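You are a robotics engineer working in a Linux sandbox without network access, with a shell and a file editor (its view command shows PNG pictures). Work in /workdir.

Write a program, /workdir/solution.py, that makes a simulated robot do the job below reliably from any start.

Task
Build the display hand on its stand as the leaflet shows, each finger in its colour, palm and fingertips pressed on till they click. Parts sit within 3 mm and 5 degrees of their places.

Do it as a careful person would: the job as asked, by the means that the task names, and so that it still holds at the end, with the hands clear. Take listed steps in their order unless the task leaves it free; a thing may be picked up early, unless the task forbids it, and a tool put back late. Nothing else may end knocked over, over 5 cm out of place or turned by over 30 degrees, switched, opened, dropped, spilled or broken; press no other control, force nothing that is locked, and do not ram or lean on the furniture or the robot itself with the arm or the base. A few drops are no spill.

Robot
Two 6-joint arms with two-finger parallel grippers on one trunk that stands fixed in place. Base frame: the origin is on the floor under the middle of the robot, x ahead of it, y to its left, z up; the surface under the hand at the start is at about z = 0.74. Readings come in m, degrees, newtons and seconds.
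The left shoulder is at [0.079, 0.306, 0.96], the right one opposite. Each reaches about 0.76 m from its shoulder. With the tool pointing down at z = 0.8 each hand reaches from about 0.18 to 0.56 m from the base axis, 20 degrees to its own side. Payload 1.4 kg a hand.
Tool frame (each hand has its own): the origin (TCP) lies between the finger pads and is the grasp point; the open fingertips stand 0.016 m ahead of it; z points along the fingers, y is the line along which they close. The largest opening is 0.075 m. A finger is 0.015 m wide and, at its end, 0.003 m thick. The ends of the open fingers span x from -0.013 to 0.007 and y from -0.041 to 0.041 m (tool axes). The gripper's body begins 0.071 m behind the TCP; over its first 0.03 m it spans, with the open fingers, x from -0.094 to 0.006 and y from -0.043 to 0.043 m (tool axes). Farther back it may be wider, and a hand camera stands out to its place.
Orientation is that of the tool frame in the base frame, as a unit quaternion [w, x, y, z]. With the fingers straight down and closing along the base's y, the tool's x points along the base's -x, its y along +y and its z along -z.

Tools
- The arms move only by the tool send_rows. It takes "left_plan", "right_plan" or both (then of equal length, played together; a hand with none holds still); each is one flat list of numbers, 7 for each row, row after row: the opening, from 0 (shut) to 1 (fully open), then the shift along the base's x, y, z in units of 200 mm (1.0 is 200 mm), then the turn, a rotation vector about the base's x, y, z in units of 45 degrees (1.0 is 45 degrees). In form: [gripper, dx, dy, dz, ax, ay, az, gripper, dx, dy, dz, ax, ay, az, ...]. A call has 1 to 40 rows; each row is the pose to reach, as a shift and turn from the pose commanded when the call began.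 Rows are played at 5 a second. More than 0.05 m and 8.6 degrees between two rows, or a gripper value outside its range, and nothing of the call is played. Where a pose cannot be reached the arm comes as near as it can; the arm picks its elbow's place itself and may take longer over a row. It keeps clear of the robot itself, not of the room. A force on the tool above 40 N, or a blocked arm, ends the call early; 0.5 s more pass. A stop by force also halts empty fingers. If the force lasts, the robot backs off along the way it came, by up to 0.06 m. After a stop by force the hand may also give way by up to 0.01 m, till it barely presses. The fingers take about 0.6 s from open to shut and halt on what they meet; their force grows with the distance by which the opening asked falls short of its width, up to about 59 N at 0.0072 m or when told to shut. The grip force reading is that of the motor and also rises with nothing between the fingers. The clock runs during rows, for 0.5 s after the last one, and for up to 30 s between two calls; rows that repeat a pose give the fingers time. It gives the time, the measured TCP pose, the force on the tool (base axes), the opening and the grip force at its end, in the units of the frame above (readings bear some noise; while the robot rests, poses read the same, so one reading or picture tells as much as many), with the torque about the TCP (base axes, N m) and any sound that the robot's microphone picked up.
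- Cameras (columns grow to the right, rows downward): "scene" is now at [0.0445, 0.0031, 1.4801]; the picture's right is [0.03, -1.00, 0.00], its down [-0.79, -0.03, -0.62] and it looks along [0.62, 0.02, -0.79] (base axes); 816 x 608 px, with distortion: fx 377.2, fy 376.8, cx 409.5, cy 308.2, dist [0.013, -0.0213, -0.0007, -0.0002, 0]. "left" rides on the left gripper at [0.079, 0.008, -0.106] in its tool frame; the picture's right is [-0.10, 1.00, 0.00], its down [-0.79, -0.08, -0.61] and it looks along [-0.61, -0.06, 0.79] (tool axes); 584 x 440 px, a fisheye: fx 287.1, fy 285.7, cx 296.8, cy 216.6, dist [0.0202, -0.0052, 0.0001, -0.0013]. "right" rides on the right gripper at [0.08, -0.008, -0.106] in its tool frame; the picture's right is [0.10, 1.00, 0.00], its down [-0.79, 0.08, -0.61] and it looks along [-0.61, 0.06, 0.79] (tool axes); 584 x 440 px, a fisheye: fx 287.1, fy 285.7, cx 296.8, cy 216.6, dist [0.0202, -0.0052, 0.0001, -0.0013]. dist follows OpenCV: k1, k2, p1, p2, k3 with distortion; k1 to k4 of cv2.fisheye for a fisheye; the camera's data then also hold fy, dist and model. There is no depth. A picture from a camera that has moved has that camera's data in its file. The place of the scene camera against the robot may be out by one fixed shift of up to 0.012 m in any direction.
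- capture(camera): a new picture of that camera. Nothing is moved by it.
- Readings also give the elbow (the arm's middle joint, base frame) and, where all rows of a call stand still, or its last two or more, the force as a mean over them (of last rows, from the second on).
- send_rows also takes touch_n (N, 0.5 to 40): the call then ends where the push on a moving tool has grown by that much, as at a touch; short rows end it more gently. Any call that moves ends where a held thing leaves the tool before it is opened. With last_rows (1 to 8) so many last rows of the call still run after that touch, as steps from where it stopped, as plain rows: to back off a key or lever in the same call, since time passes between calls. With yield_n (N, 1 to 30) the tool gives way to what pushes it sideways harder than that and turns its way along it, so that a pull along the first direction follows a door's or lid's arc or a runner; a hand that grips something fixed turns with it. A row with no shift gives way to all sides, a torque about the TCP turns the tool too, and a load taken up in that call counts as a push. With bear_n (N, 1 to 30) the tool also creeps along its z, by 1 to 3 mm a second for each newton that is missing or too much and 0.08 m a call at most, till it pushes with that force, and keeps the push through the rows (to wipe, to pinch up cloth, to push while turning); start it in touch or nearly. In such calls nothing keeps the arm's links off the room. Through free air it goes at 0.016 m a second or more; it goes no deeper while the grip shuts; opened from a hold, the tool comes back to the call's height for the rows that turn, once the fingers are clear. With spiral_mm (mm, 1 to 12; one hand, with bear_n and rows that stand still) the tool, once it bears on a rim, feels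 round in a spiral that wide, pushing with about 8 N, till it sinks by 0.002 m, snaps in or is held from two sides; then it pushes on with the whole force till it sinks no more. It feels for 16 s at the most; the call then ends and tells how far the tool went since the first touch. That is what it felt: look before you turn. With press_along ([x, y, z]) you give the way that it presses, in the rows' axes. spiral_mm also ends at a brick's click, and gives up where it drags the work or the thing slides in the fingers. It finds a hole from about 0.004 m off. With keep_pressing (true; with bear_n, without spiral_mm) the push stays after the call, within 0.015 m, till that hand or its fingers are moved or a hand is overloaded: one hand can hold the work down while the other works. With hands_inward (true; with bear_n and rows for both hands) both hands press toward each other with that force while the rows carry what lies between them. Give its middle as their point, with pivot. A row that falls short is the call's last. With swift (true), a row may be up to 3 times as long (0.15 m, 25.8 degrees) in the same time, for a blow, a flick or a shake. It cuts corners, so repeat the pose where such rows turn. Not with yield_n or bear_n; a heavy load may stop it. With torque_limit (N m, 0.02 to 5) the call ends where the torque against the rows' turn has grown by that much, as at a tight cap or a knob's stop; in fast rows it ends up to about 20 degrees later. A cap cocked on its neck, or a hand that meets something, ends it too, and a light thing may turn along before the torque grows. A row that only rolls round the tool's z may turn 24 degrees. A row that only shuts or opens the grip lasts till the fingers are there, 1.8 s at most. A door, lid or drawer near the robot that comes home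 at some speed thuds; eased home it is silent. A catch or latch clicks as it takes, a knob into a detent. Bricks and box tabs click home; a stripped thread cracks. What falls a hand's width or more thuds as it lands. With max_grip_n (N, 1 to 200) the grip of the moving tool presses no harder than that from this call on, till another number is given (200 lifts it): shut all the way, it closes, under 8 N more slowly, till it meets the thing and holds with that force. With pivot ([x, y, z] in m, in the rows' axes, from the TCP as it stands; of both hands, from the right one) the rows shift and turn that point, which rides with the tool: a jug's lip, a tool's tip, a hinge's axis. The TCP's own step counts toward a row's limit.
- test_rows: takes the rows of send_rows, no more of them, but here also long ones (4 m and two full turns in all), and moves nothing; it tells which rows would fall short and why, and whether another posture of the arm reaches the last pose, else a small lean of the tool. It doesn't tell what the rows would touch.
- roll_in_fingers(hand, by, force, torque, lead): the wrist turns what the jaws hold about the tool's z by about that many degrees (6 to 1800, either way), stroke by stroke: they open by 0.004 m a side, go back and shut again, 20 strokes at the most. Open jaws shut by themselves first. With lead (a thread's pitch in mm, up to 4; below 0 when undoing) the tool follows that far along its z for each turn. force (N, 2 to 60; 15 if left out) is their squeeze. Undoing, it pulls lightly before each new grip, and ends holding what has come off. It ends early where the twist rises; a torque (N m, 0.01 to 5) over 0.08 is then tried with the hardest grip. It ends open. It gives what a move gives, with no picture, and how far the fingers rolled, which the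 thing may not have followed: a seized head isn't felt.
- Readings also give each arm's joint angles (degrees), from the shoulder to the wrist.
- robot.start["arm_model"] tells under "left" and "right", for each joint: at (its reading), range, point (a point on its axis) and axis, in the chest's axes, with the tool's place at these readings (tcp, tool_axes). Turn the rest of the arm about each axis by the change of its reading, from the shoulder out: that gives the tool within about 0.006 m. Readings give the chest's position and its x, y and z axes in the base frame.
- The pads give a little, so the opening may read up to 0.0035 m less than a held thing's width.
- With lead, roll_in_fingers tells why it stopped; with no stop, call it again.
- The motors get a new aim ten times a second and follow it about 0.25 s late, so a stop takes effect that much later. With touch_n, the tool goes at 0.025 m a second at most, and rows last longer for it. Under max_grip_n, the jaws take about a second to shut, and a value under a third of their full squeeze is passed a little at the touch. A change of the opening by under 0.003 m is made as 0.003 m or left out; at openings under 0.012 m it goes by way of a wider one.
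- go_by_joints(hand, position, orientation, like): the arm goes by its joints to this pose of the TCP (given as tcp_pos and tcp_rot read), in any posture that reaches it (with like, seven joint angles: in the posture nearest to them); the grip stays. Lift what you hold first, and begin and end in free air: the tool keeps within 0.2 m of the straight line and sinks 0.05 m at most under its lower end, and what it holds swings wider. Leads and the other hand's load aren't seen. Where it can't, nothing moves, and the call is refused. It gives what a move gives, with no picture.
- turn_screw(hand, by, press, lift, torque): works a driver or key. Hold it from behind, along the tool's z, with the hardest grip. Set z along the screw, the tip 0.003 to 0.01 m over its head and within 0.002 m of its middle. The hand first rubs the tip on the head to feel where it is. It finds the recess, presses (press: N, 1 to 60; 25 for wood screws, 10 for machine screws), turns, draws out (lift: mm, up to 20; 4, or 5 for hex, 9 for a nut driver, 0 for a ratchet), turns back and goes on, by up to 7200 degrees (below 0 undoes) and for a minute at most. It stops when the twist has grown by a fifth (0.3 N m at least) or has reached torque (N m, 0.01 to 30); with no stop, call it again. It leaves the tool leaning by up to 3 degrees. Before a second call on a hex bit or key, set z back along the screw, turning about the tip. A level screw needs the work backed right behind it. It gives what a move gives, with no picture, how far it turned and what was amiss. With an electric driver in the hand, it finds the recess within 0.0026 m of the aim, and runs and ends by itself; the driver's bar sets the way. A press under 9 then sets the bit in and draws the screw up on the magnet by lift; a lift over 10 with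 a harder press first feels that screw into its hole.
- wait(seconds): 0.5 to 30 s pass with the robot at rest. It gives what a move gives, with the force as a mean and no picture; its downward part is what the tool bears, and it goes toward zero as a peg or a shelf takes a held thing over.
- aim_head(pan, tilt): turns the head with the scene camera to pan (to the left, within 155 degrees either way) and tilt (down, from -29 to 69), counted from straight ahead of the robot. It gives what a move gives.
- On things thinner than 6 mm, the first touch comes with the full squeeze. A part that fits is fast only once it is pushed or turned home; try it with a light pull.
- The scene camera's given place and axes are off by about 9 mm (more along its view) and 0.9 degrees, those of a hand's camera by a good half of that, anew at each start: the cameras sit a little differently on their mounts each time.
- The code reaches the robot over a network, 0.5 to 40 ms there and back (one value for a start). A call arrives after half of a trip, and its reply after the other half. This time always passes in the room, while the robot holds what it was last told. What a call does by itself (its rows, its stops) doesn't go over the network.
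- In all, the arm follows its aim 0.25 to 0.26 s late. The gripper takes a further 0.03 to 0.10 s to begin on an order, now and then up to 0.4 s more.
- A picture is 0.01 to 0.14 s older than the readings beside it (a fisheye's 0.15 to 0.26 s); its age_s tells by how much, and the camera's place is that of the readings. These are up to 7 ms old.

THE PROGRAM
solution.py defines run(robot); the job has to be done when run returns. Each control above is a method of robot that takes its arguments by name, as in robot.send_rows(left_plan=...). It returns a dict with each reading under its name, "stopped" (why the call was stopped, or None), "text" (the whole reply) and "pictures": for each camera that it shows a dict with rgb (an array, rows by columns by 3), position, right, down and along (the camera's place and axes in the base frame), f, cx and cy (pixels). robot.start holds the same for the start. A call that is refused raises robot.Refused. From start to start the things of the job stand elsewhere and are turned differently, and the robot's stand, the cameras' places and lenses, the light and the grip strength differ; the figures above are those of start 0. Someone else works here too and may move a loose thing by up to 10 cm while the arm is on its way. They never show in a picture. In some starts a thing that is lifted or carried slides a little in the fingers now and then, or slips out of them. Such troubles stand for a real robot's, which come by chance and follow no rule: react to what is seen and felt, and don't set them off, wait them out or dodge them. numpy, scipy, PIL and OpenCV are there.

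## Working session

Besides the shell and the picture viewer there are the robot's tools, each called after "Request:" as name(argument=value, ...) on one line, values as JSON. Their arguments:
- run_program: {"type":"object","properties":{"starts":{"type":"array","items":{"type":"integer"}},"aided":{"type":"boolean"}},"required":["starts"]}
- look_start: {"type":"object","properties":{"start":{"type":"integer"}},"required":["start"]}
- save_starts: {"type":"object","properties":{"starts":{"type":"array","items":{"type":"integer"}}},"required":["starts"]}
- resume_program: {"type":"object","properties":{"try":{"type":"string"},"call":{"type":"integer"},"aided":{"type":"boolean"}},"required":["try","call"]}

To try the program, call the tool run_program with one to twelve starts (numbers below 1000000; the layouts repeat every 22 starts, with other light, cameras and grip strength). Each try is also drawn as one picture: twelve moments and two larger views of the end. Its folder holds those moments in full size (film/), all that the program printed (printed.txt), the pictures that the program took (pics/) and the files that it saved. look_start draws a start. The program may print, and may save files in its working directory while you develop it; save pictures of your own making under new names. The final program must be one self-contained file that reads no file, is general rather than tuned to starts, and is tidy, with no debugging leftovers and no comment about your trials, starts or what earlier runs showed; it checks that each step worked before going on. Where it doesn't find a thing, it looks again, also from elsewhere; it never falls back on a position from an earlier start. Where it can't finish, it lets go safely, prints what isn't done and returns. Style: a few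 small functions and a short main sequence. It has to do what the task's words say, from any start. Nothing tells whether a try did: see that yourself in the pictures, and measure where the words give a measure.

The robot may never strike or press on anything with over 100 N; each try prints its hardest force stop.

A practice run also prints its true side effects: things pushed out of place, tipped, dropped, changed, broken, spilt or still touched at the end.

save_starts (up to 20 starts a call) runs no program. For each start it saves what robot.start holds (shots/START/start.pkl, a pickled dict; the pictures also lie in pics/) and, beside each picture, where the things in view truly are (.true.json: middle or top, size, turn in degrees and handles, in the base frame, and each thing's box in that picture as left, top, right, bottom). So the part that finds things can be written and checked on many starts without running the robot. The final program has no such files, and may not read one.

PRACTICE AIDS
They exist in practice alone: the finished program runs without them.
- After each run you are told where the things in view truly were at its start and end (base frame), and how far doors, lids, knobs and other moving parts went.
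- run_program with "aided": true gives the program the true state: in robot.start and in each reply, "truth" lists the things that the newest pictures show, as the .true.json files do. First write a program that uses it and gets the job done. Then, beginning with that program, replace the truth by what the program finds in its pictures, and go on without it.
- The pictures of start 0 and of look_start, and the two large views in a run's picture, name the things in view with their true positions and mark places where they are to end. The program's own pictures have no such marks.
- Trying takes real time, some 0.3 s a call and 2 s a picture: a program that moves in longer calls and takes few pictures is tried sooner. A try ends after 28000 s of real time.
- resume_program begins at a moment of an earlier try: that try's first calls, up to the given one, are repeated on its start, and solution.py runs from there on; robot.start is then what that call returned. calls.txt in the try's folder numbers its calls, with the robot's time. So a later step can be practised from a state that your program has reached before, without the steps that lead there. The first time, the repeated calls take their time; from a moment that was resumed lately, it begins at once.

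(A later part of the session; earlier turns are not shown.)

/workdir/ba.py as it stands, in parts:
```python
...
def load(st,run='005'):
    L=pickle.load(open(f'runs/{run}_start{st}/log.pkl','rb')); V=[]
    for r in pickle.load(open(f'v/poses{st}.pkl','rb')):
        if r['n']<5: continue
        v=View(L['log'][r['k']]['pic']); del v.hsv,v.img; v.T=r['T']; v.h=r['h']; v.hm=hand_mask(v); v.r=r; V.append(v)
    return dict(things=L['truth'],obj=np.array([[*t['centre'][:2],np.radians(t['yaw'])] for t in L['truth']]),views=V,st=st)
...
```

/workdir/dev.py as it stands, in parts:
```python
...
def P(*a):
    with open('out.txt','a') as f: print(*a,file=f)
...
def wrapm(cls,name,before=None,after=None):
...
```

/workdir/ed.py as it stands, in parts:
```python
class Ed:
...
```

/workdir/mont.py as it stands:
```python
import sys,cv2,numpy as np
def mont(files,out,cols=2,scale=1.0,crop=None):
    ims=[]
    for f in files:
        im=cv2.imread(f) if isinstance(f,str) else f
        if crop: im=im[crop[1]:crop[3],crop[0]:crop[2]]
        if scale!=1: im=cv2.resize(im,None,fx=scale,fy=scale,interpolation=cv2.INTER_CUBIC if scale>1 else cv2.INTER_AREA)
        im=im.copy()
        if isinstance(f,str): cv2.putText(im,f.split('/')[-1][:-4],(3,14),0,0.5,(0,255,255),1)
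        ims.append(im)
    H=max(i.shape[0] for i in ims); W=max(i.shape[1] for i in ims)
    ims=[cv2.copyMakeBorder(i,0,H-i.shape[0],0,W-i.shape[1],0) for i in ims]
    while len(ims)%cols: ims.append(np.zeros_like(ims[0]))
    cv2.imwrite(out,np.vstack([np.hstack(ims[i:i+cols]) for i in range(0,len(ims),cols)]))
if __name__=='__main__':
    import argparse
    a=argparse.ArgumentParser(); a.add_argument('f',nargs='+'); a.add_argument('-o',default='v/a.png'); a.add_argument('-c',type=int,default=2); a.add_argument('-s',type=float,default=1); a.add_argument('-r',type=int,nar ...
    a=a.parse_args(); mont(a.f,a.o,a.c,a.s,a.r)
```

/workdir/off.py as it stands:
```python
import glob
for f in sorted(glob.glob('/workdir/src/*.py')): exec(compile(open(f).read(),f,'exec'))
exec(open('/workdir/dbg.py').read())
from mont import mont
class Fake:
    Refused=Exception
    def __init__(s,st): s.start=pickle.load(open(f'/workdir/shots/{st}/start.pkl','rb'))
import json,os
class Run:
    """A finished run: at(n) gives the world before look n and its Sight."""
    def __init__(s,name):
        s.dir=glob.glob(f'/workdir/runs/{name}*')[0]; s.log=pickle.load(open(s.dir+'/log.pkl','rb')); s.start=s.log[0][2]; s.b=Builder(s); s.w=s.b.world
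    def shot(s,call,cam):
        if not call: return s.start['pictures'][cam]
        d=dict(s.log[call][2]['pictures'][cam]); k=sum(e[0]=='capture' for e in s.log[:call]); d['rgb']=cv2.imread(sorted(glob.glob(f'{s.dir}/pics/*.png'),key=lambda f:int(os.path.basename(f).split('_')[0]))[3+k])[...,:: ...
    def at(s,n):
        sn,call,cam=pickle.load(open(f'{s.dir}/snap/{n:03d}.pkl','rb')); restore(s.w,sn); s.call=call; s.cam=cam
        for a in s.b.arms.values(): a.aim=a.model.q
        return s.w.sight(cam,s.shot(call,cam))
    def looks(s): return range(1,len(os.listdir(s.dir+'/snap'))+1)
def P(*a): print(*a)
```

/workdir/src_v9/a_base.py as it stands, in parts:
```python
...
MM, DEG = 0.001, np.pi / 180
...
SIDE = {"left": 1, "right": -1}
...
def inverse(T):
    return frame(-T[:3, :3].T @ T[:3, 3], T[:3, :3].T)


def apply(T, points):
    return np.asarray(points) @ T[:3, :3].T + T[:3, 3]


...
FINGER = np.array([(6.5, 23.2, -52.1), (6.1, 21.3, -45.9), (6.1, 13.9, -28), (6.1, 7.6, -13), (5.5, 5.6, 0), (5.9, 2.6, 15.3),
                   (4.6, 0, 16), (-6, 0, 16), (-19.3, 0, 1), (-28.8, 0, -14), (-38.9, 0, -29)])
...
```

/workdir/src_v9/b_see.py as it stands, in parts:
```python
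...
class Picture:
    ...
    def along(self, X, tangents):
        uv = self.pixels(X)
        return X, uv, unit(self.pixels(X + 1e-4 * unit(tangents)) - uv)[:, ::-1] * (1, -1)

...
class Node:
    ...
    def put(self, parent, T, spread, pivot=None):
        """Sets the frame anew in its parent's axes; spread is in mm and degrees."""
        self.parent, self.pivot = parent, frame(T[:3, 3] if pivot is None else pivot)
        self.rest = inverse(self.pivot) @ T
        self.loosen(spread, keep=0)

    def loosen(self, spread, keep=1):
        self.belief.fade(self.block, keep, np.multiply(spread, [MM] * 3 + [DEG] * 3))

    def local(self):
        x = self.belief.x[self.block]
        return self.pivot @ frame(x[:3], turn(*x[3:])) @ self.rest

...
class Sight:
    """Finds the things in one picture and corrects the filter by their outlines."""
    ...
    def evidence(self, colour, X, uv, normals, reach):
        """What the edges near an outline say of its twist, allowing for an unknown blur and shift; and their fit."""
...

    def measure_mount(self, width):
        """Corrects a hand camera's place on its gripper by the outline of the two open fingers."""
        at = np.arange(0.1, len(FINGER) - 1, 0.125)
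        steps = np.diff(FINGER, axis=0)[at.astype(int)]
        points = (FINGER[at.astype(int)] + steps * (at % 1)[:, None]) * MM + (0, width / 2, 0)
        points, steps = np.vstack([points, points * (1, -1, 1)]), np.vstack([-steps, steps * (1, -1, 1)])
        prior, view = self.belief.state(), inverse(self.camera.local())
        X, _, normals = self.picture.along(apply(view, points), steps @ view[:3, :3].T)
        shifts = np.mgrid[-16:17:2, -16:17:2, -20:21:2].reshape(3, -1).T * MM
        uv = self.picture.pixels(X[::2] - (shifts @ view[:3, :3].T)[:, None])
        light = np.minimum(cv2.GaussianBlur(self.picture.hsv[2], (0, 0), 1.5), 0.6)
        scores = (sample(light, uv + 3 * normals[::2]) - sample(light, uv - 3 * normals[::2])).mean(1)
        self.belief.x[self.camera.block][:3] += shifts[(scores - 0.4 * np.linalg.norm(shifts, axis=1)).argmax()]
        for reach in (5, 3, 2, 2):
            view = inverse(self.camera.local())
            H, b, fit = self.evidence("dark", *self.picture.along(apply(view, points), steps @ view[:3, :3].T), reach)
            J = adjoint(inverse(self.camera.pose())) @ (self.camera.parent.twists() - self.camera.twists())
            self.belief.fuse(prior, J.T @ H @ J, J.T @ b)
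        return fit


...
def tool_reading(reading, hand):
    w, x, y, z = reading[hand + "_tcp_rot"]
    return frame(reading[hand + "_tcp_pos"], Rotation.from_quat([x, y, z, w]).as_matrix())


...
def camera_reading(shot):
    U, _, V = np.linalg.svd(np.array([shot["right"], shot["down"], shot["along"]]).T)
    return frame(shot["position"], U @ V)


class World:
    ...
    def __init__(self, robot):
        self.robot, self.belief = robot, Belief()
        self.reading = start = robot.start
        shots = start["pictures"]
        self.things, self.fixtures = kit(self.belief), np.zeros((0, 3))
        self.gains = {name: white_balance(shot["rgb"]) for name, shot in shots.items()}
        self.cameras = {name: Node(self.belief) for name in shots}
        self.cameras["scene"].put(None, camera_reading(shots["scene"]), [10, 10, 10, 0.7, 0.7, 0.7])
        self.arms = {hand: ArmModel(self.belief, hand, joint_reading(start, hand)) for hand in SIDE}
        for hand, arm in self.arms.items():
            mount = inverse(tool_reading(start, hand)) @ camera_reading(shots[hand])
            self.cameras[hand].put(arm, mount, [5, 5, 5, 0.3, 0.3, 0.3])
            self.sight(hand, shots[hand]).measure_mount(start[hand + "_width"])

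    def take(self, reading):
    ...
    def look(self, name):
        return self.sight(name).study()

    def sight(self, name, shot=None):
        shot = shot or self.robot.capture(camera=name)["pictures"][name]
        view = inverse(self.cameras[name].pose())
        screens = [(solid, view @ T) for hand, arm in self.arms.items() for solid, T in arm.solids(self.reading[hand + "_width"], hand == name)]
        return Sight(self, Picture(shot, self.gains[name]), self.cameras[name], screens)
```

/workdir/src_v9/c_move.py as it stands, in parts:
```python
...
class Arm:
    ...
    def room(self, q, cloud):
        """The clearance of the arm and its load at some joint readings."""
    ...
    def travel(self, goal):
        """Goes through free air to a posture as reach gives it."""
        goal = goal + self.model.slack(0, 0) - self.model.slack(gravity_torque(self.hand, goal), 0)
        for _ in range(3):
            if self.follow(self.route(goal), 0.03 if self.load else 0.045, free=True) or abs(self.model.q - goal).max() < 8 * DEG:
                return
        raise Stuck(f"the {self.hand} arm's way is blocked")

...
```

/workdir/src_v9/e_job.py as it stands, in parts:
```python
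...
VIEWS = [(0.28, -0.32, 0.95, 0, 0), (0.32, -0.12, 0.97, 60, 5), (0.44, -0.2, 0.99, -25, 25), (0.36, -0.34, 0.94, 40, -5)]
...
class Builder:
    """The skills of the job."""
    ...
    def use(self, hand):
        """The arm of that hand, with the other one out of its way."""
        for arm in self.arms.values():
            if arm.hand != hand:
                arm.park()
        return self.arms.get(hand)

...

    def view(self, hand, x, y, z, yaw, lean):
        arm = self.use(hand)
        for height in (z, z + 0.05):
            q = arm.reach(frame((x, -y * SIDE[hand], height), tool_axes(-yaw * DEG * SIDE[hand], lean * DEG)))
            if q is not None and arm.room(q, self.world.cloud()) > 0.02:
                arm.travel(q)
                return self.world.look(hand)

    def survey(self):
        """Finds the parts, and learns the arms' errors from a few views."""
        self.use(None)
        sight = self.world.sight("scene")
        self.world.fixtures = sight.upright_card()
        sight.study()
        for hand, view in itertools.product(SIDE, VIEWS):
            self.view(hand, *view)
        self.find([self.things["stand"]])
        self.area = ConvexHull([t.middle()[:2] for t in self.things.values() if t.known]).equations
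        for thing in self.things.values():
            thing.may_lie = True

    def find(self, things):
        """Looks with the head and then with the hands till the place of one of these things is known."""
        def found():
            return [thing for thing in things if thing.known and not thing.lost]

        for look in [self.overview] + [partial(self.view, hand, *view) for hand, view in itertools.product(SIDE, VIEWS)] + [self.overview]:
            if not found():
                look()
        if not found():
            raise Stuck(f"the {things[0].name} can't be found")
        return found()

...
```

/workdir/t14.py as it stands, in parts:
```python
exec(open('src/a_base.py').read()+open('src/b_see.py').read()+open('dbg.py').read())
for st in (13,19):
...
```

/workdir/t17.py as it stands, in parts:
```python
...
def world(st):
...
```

View /workdir/v/a.png

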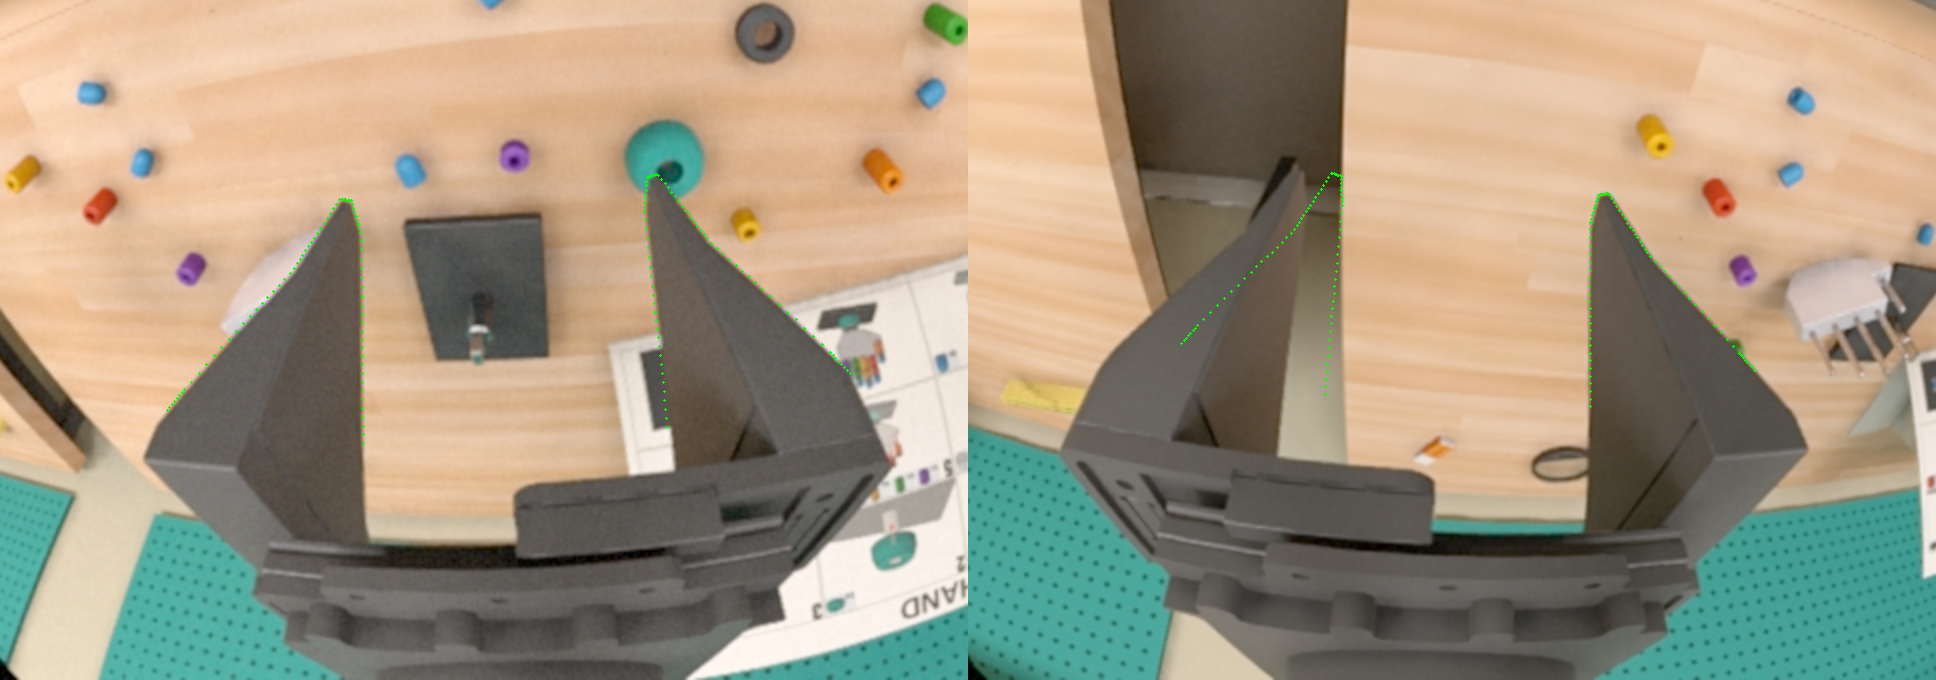

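```bash
cd /workdir && export OMP_NUM_THREADS=1; cat > t97.py <<'E'
from off import *
import sys
def fresh(r,hand):
    w=r.w; mount = inverse(tool_reading(r.start, hand)) @ camera_reading(r.start['pictures'][hand]); w.cameras[hand].put(w.arms[hand], mount, [5, 5, 5, 0.3, 0.3, 0.3])
def parts(s,width):
    at = np.arange(0.1, len(FINGER) - 1, 0.125); steps = np.diff(FINGER, axis=0)[at.astype(int)]
    points = (FINGER[at.astype(int)] + steps * (at % 1)[:, None]) * MM + (0, width / 2, 0)
    out=[]; view=inverse(s.camera.local())
    for P_,S in ((points,-steps),(points*(1,-1,1),steps*(1,-1,1))):
        out.append(s.evidence('dark',*s.picture.along(apply(view,P_),S@view[:3,:3].T),2)[2])
    return out
res={}
dirs=sorted(glob.glob('runs/0[234]*/snap'))[int(sys.argv[1])::2]; seen=set()
for d in dirs:
    name=d.split('/')[1]
    try:
        r=Run(name+'' ); 
        if not r.dir.endswith(name): r.dir='/workdir/runs/'+name; r.log=pickle.load(open(r.dir+'/log.pkl','rb')); r.start=r.log[0][2]; r.b=Builder(r); r.w=r.b.world
        if r.start['t']>0: continue
        caps=[(i,e[1]['camera']) for i,e in enumerate(r.log) if e[0]=='capture'][:9]
        for hand in SIDE:
            row=[]
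            for call in [0]+[i for i,c in caps if c==hand][:4]:
                fresh(r,hand); s=r.w.sight(hand,r.shot(call,hand)); fit=s.measure_mount(r.start[hand+'_width'])
                row.append(np.r_[fit,parts(s,r.start[hand+'_width']),r.w.belief.x[r.w.cameras[hand].block]/([MM]*3+[DEG]*3)])
            res[name,hand]=np.array(row)
    except Exception as e: print(name,repr(e)[:80])
pickle.dump(res,open(f'mount{sys.argv[1]}.pkl','wb'))
E
(python3 t97.py 0 > a.txt 2>&1 & python3 t97.py 1 > b.txt 2>&1; wait); tail -3 a.txt b.txt; cat > t98.py <<'E'
import pickle,numpy as np
np.set_printoptions(precision=2,suppress=True,linewidth=200)
res={**pickle.load(open('mount0.pkl','rb')),**pickle.load(open('mount1.pkl','rb'))}
res={k:v for k,v in res.items() if len(v)==5}; print(len(res))
A=np.array(list(res.values())); med=np.median(A[:,:,3:6],1); err=np.linalg.norm(A[:,:,3:6]-med[:,None],axis=2)
print('mount std',med.std(0),abs(med).max(0))
for v in range(5): print(v,'fit pct',np.percentile(A[:,v,0],[0,5,25,50]),'minfinger',np.percentile(A[:,v,1:3].min(1),[0,5,25,50]),'err',np.percentile(err[:,v],[50,75,95,100]),'bias',(A[:,v,3:6]-med)[err[:,v]<3].mean(0))
for (k,a),e in zip(res.items(),err):
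    for v in np.flatnonzero(e>1.5): print(k,v,a[v,:6],'%.1f'%e[v])
E
python3 t98.py
```

```text
220
mount std [4.03 3.49 5.21] [11.3  14.09 18.12]
0 fit pct [0.32 0.63 0.7  0.75] minfinger [0.14 0.5  0.63 0.7 ] err [ 0.12  0.22  0.7  22.07] bias [-0.01 -0.03  0.02]
1 fit pct [0.27 0.65 0.74 0.77] minfinger [0.2  0.53 0.69 0.74] err [0.08 0.17 0.68 6.44] bias [-0.03  0.05  0.02]
2 fit pct [0.42 0.54 0.63 0.71] minfinger [0.25 0.37 0.46 0.64] err [0.17 0.34 1.82 4.09] bias [0.   0.01 0.19]
3 fit pct [0.5  0.63 0.72 0.75] minfinger [0.48 0.57 0.66 0.72] err [0.12 0.23 0.63 1.81] bias [-0.    0.04 -0.03]
4 fit pct [0.55 0.67 0.74 0.78] minfinger [0.41 0.63 0.7  0.75] err [0.07 0.12 0.31 0.56] bias [ 0.01 -0.01 -0.02]
('021_start3', 'left') 0 [ 0.58  0.53  0.79 -1.06  2.07  9.05] 1.8
('021_start3', 'left') 1 [ 0.31  0.44  0.22 -2.05  4.43 13.5 ] 5.8
('021_start7', 'left') 2 [ 0.59  0.37  0.81  1.42 -1.88 -2.94] 3.0
('021_start7', 'right') 2 [ 0.52  0.76  0.32 -4.15 -3.04  3.95] 2.3
('023_start10', 'left') 2 [ 0.57  0.39  0.82  3.42  2.39 -8.36] 1.8
('023_start3', 'left') 0 [ 0.58  0.53  0.79 -1.06  2.07  9.05] 2.0
('023_start3', 'left') 1 [ 0.27  0.35  0.21 -2.28  4.47 14.15] 6.4
('023_start7', 'left') 2 [ 0.6   0.38  0.84  1.46 -1.8  -3.  ] 2.9
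('026_start3', 'left') 0 [ 0.58  0.53  0.79 -1.06  2.07  9.05] 1.9
('026_start3', 'left') 1 [ 0.27  0.36  0.2  -2.19  4.47 13.91] 6.1
('029_start18', 'right') 2 [ 0.5   0.77  0.29  2.37 -4.57 -1.28] 1.8
('029_start7', 'left') 2 [ 0.58  0.38  0.81  1.44 -1.69 -2.82] 3.0
('029_start7', 'right') 2 [ 0.53  0.76  0.33 -4.13 -3.02  3.77] 2.2
('034_start28', 'left') 2 [0.58 0.42 0.82 3.02 1.92 3.25] 2.2
('037_start47', 'left') 1 [ 0.55  0.86  0.25 -6.4   2.48 -4.78] 2.0
('037_start85', 'left') 2 [ 0.48  0.38  0.68 -6.4  -0.74 12.04] 1.7
('047_start95', 'left') 2 [ 0.5   0.36  0.77 -8.39 -3.89 11.61] 2.0
('049_start144', 'right') 0 [  0.32   0.49   0.14  13.41  -5.01 -15.54] 22.1
('021_start6', 'left') 2 [ 0.56  0.32  0.9  -5.62 -3.32  1.9 ] 1.8
('023_start11', 'left') 0 [ 0.6   0.39  0.85  3.47 -1.02 -6.24] 2.4
('023_start4', 'right') 2 [ 0.48  0.75  0.46  0.71  3.46 10.44] 1.5
('025_start3', 'left') 0 [ 0.58  0.53  0.79 -1.06  2.07  9.05] 1.9
('025_start3', 'left') 1 [ 0.27  0.35  0.21 -2.23  4.47 14.08] 6.4
('034_start29', 'left') 2 [ 0.58  0.35  0.8   0.68 -2.94  8.89] 1.7
('034_start29', 'right') 2 [ 0.55  0.77  0.33  0.55 -6.63  3.28] 1.8
('036_start44', 'left') 2 [0.42 0.26 0.71 1.71 6.25 6.73] 4.1
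('037_start48', 'right') 2 [ 0.58  0.77  0.45 -1.76  1.45  9.38] 1.8
('037_start78', 'right') 3 [ 0.54  0.54  0.54 -2.91 -0.04  1.55] 1.8
('041_start66', 'right') 2 [ 0.44  0.71  0.25 -4.73 -2.09  3.56] 3.4tail: option used in invalid context -- 3
```

```bash
cd /workdir && cat > /tmp/p.py <<'E'
from ed import Ed
e=Ed('src/b_see.py')
e('''    def measure_mount(self, width):
        """Corrects a hand camera's place on its gripper by the outline of the two open fingers."""
        at = np.arange(0.1, len(FINGER) - 1, 0.125)
''','''    def measure_mount(self):
        """Sets a hand camera's place on its gripper anew by the outline of the two open fingers, and tells how well that fits."""
        self.camera.loosen([5, 5, 5, 0.3, 0.3, 0.3], keep=0)
        at, width = np.arange(0.1, len(FINGER) - 1, 0.125), self.world.reading[self.camera.parent.hand + "_width"]
''')
e('''            mount = inverse(tool_reading(start, hand)) @ camera_reading(shots[hand])
            self.cameras[hand].put(arm, mount, [5, 5, 5, 0.3, 0.3, 0.3])
            self.sight(hand, shots[hand]).measure_mount(start[hand + "_width"])
''','''            self.cameras[hand].put(arm, inverse(tool_reading(start, hand)) @ camera_reading(shots[hand]), 0)
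''')
e=Ed('src/e_job.py')
e('''    def view(self, hand, x, y, z, yaw, lean):
        arm = self.use(hand)
''','''    def go_to_view(self, hand, x, y, z, yaw, lean):
        """Brings a hand to one of the views, or a little above it; false if there is no room."""
        arm = self.use(hand)
''')
e('''                arm.travel(q)
                return self.world.look(hand)

''','''                arm.travel(q)
                return True
        return False

    def view(self, hand, view):
        if self.go_to_view(hand, *view):
            self.world.look(hand)

    def measure_mount(self, hand):
        """Measures a hand camera's place in the first view in which the fingers stand out well, else in the best one."""
        sights = []
        for view in reversed(VIEWS):
            self.go_to_view(hand, *view)
            sights.append(self.world.sight(hand))
            if sights[-1].measure_mount() > 0.66:
                break
        max(sights, key=Sight.measure_mount).measure_mount()

''')
e('''        for hand, view in itertools.product(SIDE, VIEWS):
            self.view(hand, *view)
''','''        for hand in SIDE:
            self.measure_mount(hand)
            for view in VIEWS:
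                self.view(hand, view)
''')
e('''partial(self.view, hand, *view)''','''partial(self.view, hand, view)''')
E
PYTHONPATH=. python3 /tmp/p.py; grep -n "def sight(self, name" -A6 src/b_see.py; grep -n "\.sight(" src/*.py; cat >> dev.py <<'E'
wrapm(Sight,'measure_mount',None,lambda s,r:P('  mount',s.camera.parent.hand,'fit %.2f'%r,s.belief.x[s.camera.block][:3]/MM))
E
./mk.sh
```

```text
626:    def sight(self, name, shot=None):
627-        shot = shot or self.robot.capture(camera=name)["pictures"][name]
628-        view = inverse(self.cameras[name].pose())
629-        screens = [(solid, view @ T) for hand, arm in self.arms.items() for solid, T in arm.solids(self.reading[hand + "_width"], hand == name)]
630-        return Sight(self, Picture(shot, self.gains[name]), self.cameras[name], screens)
src/b_see.py:624:        return self.sight(name).study()
src/e_job.py:179:            sights.append(self.world.sight(hand))
src/e_job.py:187:        sight = self.world.sight("scene")
```

```bash
cd /workdir && cat > /tmp/p.py <<'E'
from ed import Ed
e=Ed('src/b_see.py')
e('''    def sight(self, name, shot=None):
        shot = shot or self.robot.capture(camera=name)["pictures"][name]
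''','''    def sight(self, name):
        shot = self.robot.capture(camera=name)["pictures"][name]
''')
e=Ed('off.py')
e('''        return s.w.sight(cam,s.shot(call,cam))''','''        return s.w.sight(cam)
    def capture(s,camera): return {'pictures':{camera:s.shot(s.call,camera)}}''')
e('''s.dir=glob.glob(f'/workdir/runs/{name}*')[0]''','''s.dir=sorted(glob.glob(f'/workdir/runs/{name}*'))[0]''')
E
PYTHONPATH=. python3 /tmp/p.py; ./mk.sh
```

```text
(no output)
```

Request:
run_program(starts=[144,146,147,148], aided=true)

```text
start 144: the program ran to its end; ended at 833 s after 492 calls; force stops 0; side effects: none; picture: runs/050_start144/film.png
truly, at the start (base frame, m): hand stand middle [0.527, 0.083, 0.777], turned 178.0 degrees; cuff middle [0.417, 0.22, 0.752], turned 95.0 degrees; wrist ring middle [0.332, 0.283, 0.747], turned -110.0 degrees; long finger segment middle [0.43, 0.386, 0.757], turned 48.0 degrees; long finger segment middle [0.401, -0.221, 0.755], turned 42.0 degrees; short finger segment middle [0.245, 0.412, 0.749], turned -99.0 degrees; long finger segment middle [0.356, -0.295, 0.758], turned 45.0 degrees; short finger segment middle [0.475, 0.283, 0.751], turned -75.0 degrees; long finger segment middle [0.319, 0.415, 0.756], turned 67.0 degrees; short finger segment middle [0.588, -0.112, 0.749], turned -96.0 degrees; long finger segment middle [0.476, -0.161, 0.752], turned 103.0 degrees; short finger segment middle [0.405, 0.122, 0.747], turned 87.0 degrees; palm middle [0.473, -0.052, 0.809], turned -64.0 degrees; fingertip middle [0.406, 0.051, 0.749], turned -165.0 degrees; fingertip middle [0.308, -0.178, 0.749], turned 70.0 degrees; fingertip middle [0.293, 0.124, 0.749], turned 125.0 degrees
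truly, at the end (base frame, m): hand stand middle [0.527, 0.083, 0.777], turned 178.0 degrees; cuff middle [0.526, 0.083, 0.766], turned 72.0 degrees; wrist ring middle [0.526, 0.084, 0.785], turned 59.0 degrees; long finger segment middle [0.465, 0.085, 0.846], turned 43.0 degrees; long finger segment middle [0.491, 0.085, 0.878], turned 67.0 degrees; short finger segment middle [0.491, 0.085, 0.903], turned 79.0 degrees; long finger segment middle [0.514, 0.084, 0.881], turned 103.0 degrees; short finger segment middle [0.514, 0.084, 0.909], turned -72.0 degrees; long finger segment middle [0.538, 0.082, 0.879], turned -9.0 degrees; long finger segment middle [0.562, 0.082, 0.875], turned 148.0 degrees; short finger segment middle [0.562, 0.082, 0.895], turned 116.0 degrees; palm middle [0.514, 0.084, 0.862], turned -2.0 degrees; fingertip middle [0.539, 0.083, 0.924], turned 179.0 degrees; fingertip middle [0.465, 0.086, 0.873], turned -138.0 degrees; fingertip middle [0.515, 0.083, 0.931], turned -166.0 degrees; fingertip middle [0.491, 0.084, 0.922], turned -138.0 degrees

start 146: the program ran to its end; ended at 911 s after 524 calls; force stops 0; side effects: none; picture: runs/050_start146/film.png
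truly, at the start (base frame, m): hand stand middle [0.519, 0.026, 0.777], turned -62.0 degrees; cuff middle [0.426, 0.491, 0.752], turned -55.0 degrees; wrist ring middle [0.671, -0.07, 0.747], turned -73.0 degrees; long finger segment middle [0.383, -0.076, 0.757], turned -33.0 degrees; long finger segment middle [0.424, -0.177, 0.755], turned -166.0 degrees; short finger segment middle [0.496, 0.337, 0.749], turned -90.0 degrees; long finger segment middle [0.384, 0.039, 0.758], turned -78.0 degrees; short finger segment middle [0.582, 0.269, 0.751], turned 47.0 degrees; long finger segment middle [0.441, 0.238, 0.756], turned 83.0 degrees; short finger segment middle [0.443, -0.293, 0.749], turned 163.0 degrees; long finger segment middle [0.663, -0.003, 0.752], turned -54.0 degrees; short finger segment middle [0.519, 0.197, 0.747], turned -109.0 degrees; palm middle [0.646, -0.176, 0.809], turned -102.0 degrees; fingertip middle [0.395, 0.13, 0.749], turned -171.0 degrees; fingertip middle [0.357, -0.15, 0.749], turned -57.0 degrees; fingertip middle [0.548, 0.385, 0.749], turned -115.0 degrees
truly, at the end (base frame, m): hand stand middle [0.519, 0.026, 0.777], turned -62.0 degrees; cuff middle [0.519, 0.027, 0.766], turned -119.0 degrees; wrist ring middle [0.519, 0.026, 0.785], turned -73.0 degrees; long finger segment middle [0.491, 0.081, 0.846], turned -19.0 degrees; long finger segment middle [0.502, 0.058, 0.878], turned -141.0 degrees; short finger segment middle [0.502, 0.058, 0.903], turned -127.0 degrees; long finger segment middle [0.513, 0.037, 0.881], turned -69.0 degrees; short finger segment middle [0.514, 0.037, 0.91], turned -31.0 degrees; long finger segment middle [0.525, 0.015, 0.879], turned 36.0 degrees; short finger segment middle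 [0.524, 0.016, 0.904], turned -124.0 degrees; long finger segment middle [0.536, -0.006, 0.875], turned -77.0 degrees; short finger segment middle [0.536, -0.005, 0.895], turned -157.0 degrees; palm middle [0.514, 0.037, 0.862], turned -62.0 degrees; fingertip middle [0.514, 0.037, 0.931], turned 43.0 degrees; fingertip middle [0.503, 0.058, 0.922], turned 160.0 degrees; fingertip middle [0.525, 0.015, 0.924], turned 119.0 degrees

start 147: the program ran to its end; ended at 841 s after 499 calls; force stops 0; side effects: none; picture: runs/050_start147/film.png
truly, at the start (base frame, m): hand stand middle [0.341, -0.108, 0.777], turned 96.0 degrees; cuff middle [0.562, 0.071, 0.752], turned -9.0 degrees; wrist ring middle [0.379, -0.464, 0.747], turned -75.0 degrees; long finger segment middle [0.415, 0.343, 0.757], turned 121.0 degrees; long finger segment middle [0.536, -0.106, 0.755], turned -67.0 degrees; short finger segment middle [0.625, 0.248, 0.749], turned 124.0 degrees; long finger segment middle [0.445, -0.339, 0.758], turned -101.0 degrees; short finger segment middle [0.333, 0.277, 0.751], turned 179.0 degrees; long finger segment middle [0.432, 0.227, 0.756], turned 146.0 degrees; short finger segment middle [0.549, -0.205, 0.749], turned 103.0 degrees; long finger segment middle [0.587, -0.097, 0.752], turned -57.0 degrees; short finger segment middle [0.464, -0.094, 0.747], turned -54.0 degrees; palm middle [0.715, -0.144, 0.809], turned -88.0 degrees; fingertip middle [0.538, -0.054, 0.749], turned -19.0 degrees; fingertip middle [0.53, -0.162, 0.749], turned 169.0 degrees; fingertip middle [0.392, 0.115, 0.749], turned -36.0 degrees
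truly, at the end (base frame, m): hand stand middle [0.341, -0.108, 0.777], turned 96.0 degrees; cuff middle [0.341, -0.109, 0.766], turned -33.0 degrees; wrist ring middle [0.341, -0.109, 0.785], turned -10.0 degrees; long finger segment middle [0.334, -0.047, 0.846], turned 61.0 degrees; long finger segment middle [0.337, -0.073, 0.878], turned 14.0 degrees; short finger segment middle [0.337, -0.073, 0.903], turned 53.0 degrees; long finger segment middle [0.339, -0.097, 0.881], turned -7.0 degrees; short finger segment middle [0.339, -0.097, 0.91], turned 127.0 degrees; long finger segment middle [0.342, -0.12, 0.879], turned 77.0 degrees; short finger segment middle [0.342, -0.121, 0.904], turned -88.0 degrees; long finger segment middle [0.345, -0.144, 0.875], turned 11.0 degrees; short finger segment middle [0.345, -0.144, 0.895], turned 1.0 degrees; palm middle [0.339, -0.096, 0.862], turned -84.0 degrees; fingertip middle [0.339, -0.096, 0.931], turned 113.0 degrees; fingertip middle [0.342, -0.12, 0.924], turned -83.0 degrees; fingertip middle [0.334, -0.047, 0.873], turned 95.0 degrees

start 148: the program ran to its end; ended at 1034 s after 568 calls; force stops 0; side effects: none; picture: runs/050_start148/film.png
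truly, at the start (base frame, m): hand stand middle [0.516, 0.136, 0.777], turned -67.0 degrees; cuff middle [0.388, 0.266, 0.752], turned 63.0 degrees; wrist ring middle [0.505, -0.211, 0.747], turned 89.0 degrees; long finger segment middle [0.305, 0.204, 0.757], turned 117.0 degrees; long finger segment middle [0.409, 0.079, 0.755], turned -137.0 degrees; short finger segment middle [0.551, 0.342, 0.749], turned -95.0 degrees; long finger segment middle [0.379, 0.171, 0.758], turned 169.0 degrees; short finger segment middle [0.337, -0.035, 0.751], turned -7.0 degrees; long finger segment middle [0.362, 0.015, 0.756], turned 131.0 degrees; short finger segment middle [0.579, -0.307, 0.749], turned 156.0 degrees; long finger segment middle [0.288, -0.124, 0.752], turned 89.0 degrees; short finger segment middle [0.44, 0.353, 0.747], turned 176.0 degrees; palm middle [0.703, -0.082, 0.809], turned -64.0 degrees; fingertip middle [0.537, 0.271, 0.749], turned -9.0 degrees; fingertip middle [0.389, -0.258, 0.749], turned -174.0 degrees; fingertip middle [0.391, 0.379, 0.749], turned -50.0 degrees
truly, at the end (base frame, m): hand stand middle [0.516, 0.136, 0.777], turned -67.0 degrees; cuff middle [0.516, 0.136, 0.766], turned -24.0 degrees; wrist ring middle [0.516, 0.136, 0.785], turned 130.0 degrees; long finger segment middle [0.492, 0.192, 0.846], turned 82.0 degrees; long finger segment middle [0.502, 0.169, 0.878], turned -148.0 degrees; short finger segment middle [0.502, 0.169, 0.903], turned -163.0 degrees; long finger segment middle [0.511, 0.147, 0.881], turned 178.0 degrees; short finger segment middle [0.511, 0.147, 0.91], turned 4.0 degrees; long finger segment middle [0.521, 0.125, 0.879], turned 109.0 degrees; short finger segment middle [0.521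, 0.125, 0.904], turned 133.0 degrees; long finger segment middle [0.53, 0.103, 0.875], turned 118.0 degrees; short finger segment middle [0.53, 0.103, 0.895], turned 129.0 degrees; palm middle [0.511, 0.148, 0.862], turned -67.0 degrees; fingertip middle [0.502, 0.169, 0.922], turned 115.0 degrees; fingertip middle [0.521, 0.125, 0.924], turned 127.0 degrees; fingertip middle [0.492, 0.193, 0.873], turned 146.0 degrees
```

```bash
cd /workdir && cat sum.sh; ./sum.sh 050 | cut -c1-200 | head -70; grep -h mount runs/050*/out.txt
```

```text
#!/bin/bash
# sum.sh RUN: anomalies per start
for d in /workdir/runs/$1_*; do f=$d/out.txt; echo "== $(basename $d) snaps $(grep -c 'heard: snap' $f) moves $(grep -c ^MOVE $f) miss $(grep -c MISS $f) nt $(grep -c 'NOT TAKEN' $f) $(grep ^END $f | cut -c1-80) $(cat $d/printed.txt | head -3)"; awk '/^MOVE/{mv=$2" "$3" "$4" "$5" "$6} /MISS|SLIP|UNSEEN|click False|Trace/||(/^  !/&&!/None \[.heard: snap.\]/){print "   ",mv,"|",$0}' $f | sed 's/  */ /g' | cut -c1-${W:-190}; done
== 050_start144 snaps 6 moves 21 miss 0 nt 2 END [] 
== 050_start146 snaps 6 moves 23 miss 0 nt 2 END [] 
== 050_start147 snaps 6 moves 21 miss 0 nt 0 END [] 
== 050_start148 snaps 6 moves 23 miss 1 nt 2 END [] 
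 palm l30 seat 0 cost | MISS (0, 0) [ 1.21 1.15 22. ] [1.3, 0.5, 4.5]
  mount left fit 0.77 [ 3.53 -1.11  2.87]
  mount left fit 0.77 [ 3.53 -1.11  2.87]
  mount left fit 0.77 [ 3.53 -1.11  2.87]
  mount right fit 0.83 [0.14 1.86 0.66]
  mount right fit 0.83 [0.14 1.86 0.66]
  mount right fit 0.83 [0.14 1.86 0.66]
  mount left fit 0.77 [-4.84  2.8   3.92]
  mount left fit 0.77 [-4.84  2.8   3.92]
  mount left fit 0.77 [-4.84  2.8   3.92]
  mount right fit 0.84 [ 8.68 -3.13 -2.67]
  mount right fit 0.84 [ 8.68 -3.13 -2.67]
  mount right fit 0.84 [ 8.68 -3.13 -2.67]
  mount left fit 0.80 [ 0.86 -0.16 -5.86]
  mount left fit 0.80 [ 0.86 -0.16 -5.86]
  mount left fit 0.80 [ 0.86 -0.16 -5.86]
  mount right fit 0.67 [-4.15 -1.26 -2.52]
  mount right fit 0.67 [-4.15 -1.26 -2.52]
  mount right fit 0.67 [-4.15 -1.26 -2.52]
  mount left fit 0.86 [-2.55  1.74 -4.44]
  mount left fit 0.86 [-2.55  1.74 -4.44]
  mount left fit 0.86 [-2.55  1.74 -4.44]
  mount right fit 0.84 [-3.08  1.24  3.84]
  mount right fit 0.84 [-3.08  1.24  3.84]
  mount right fit 0.84 [-3.08  1.24  3.84]
```

```bash
cd /workdir && cat src/*.py > solution.py && python3 -m py_compile solution.py && cp solution.py final_v10.py && rm -rf src_v10 && cp -r src src_v10 && wc -l solution.py
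```

```text
1750 solution.py
```

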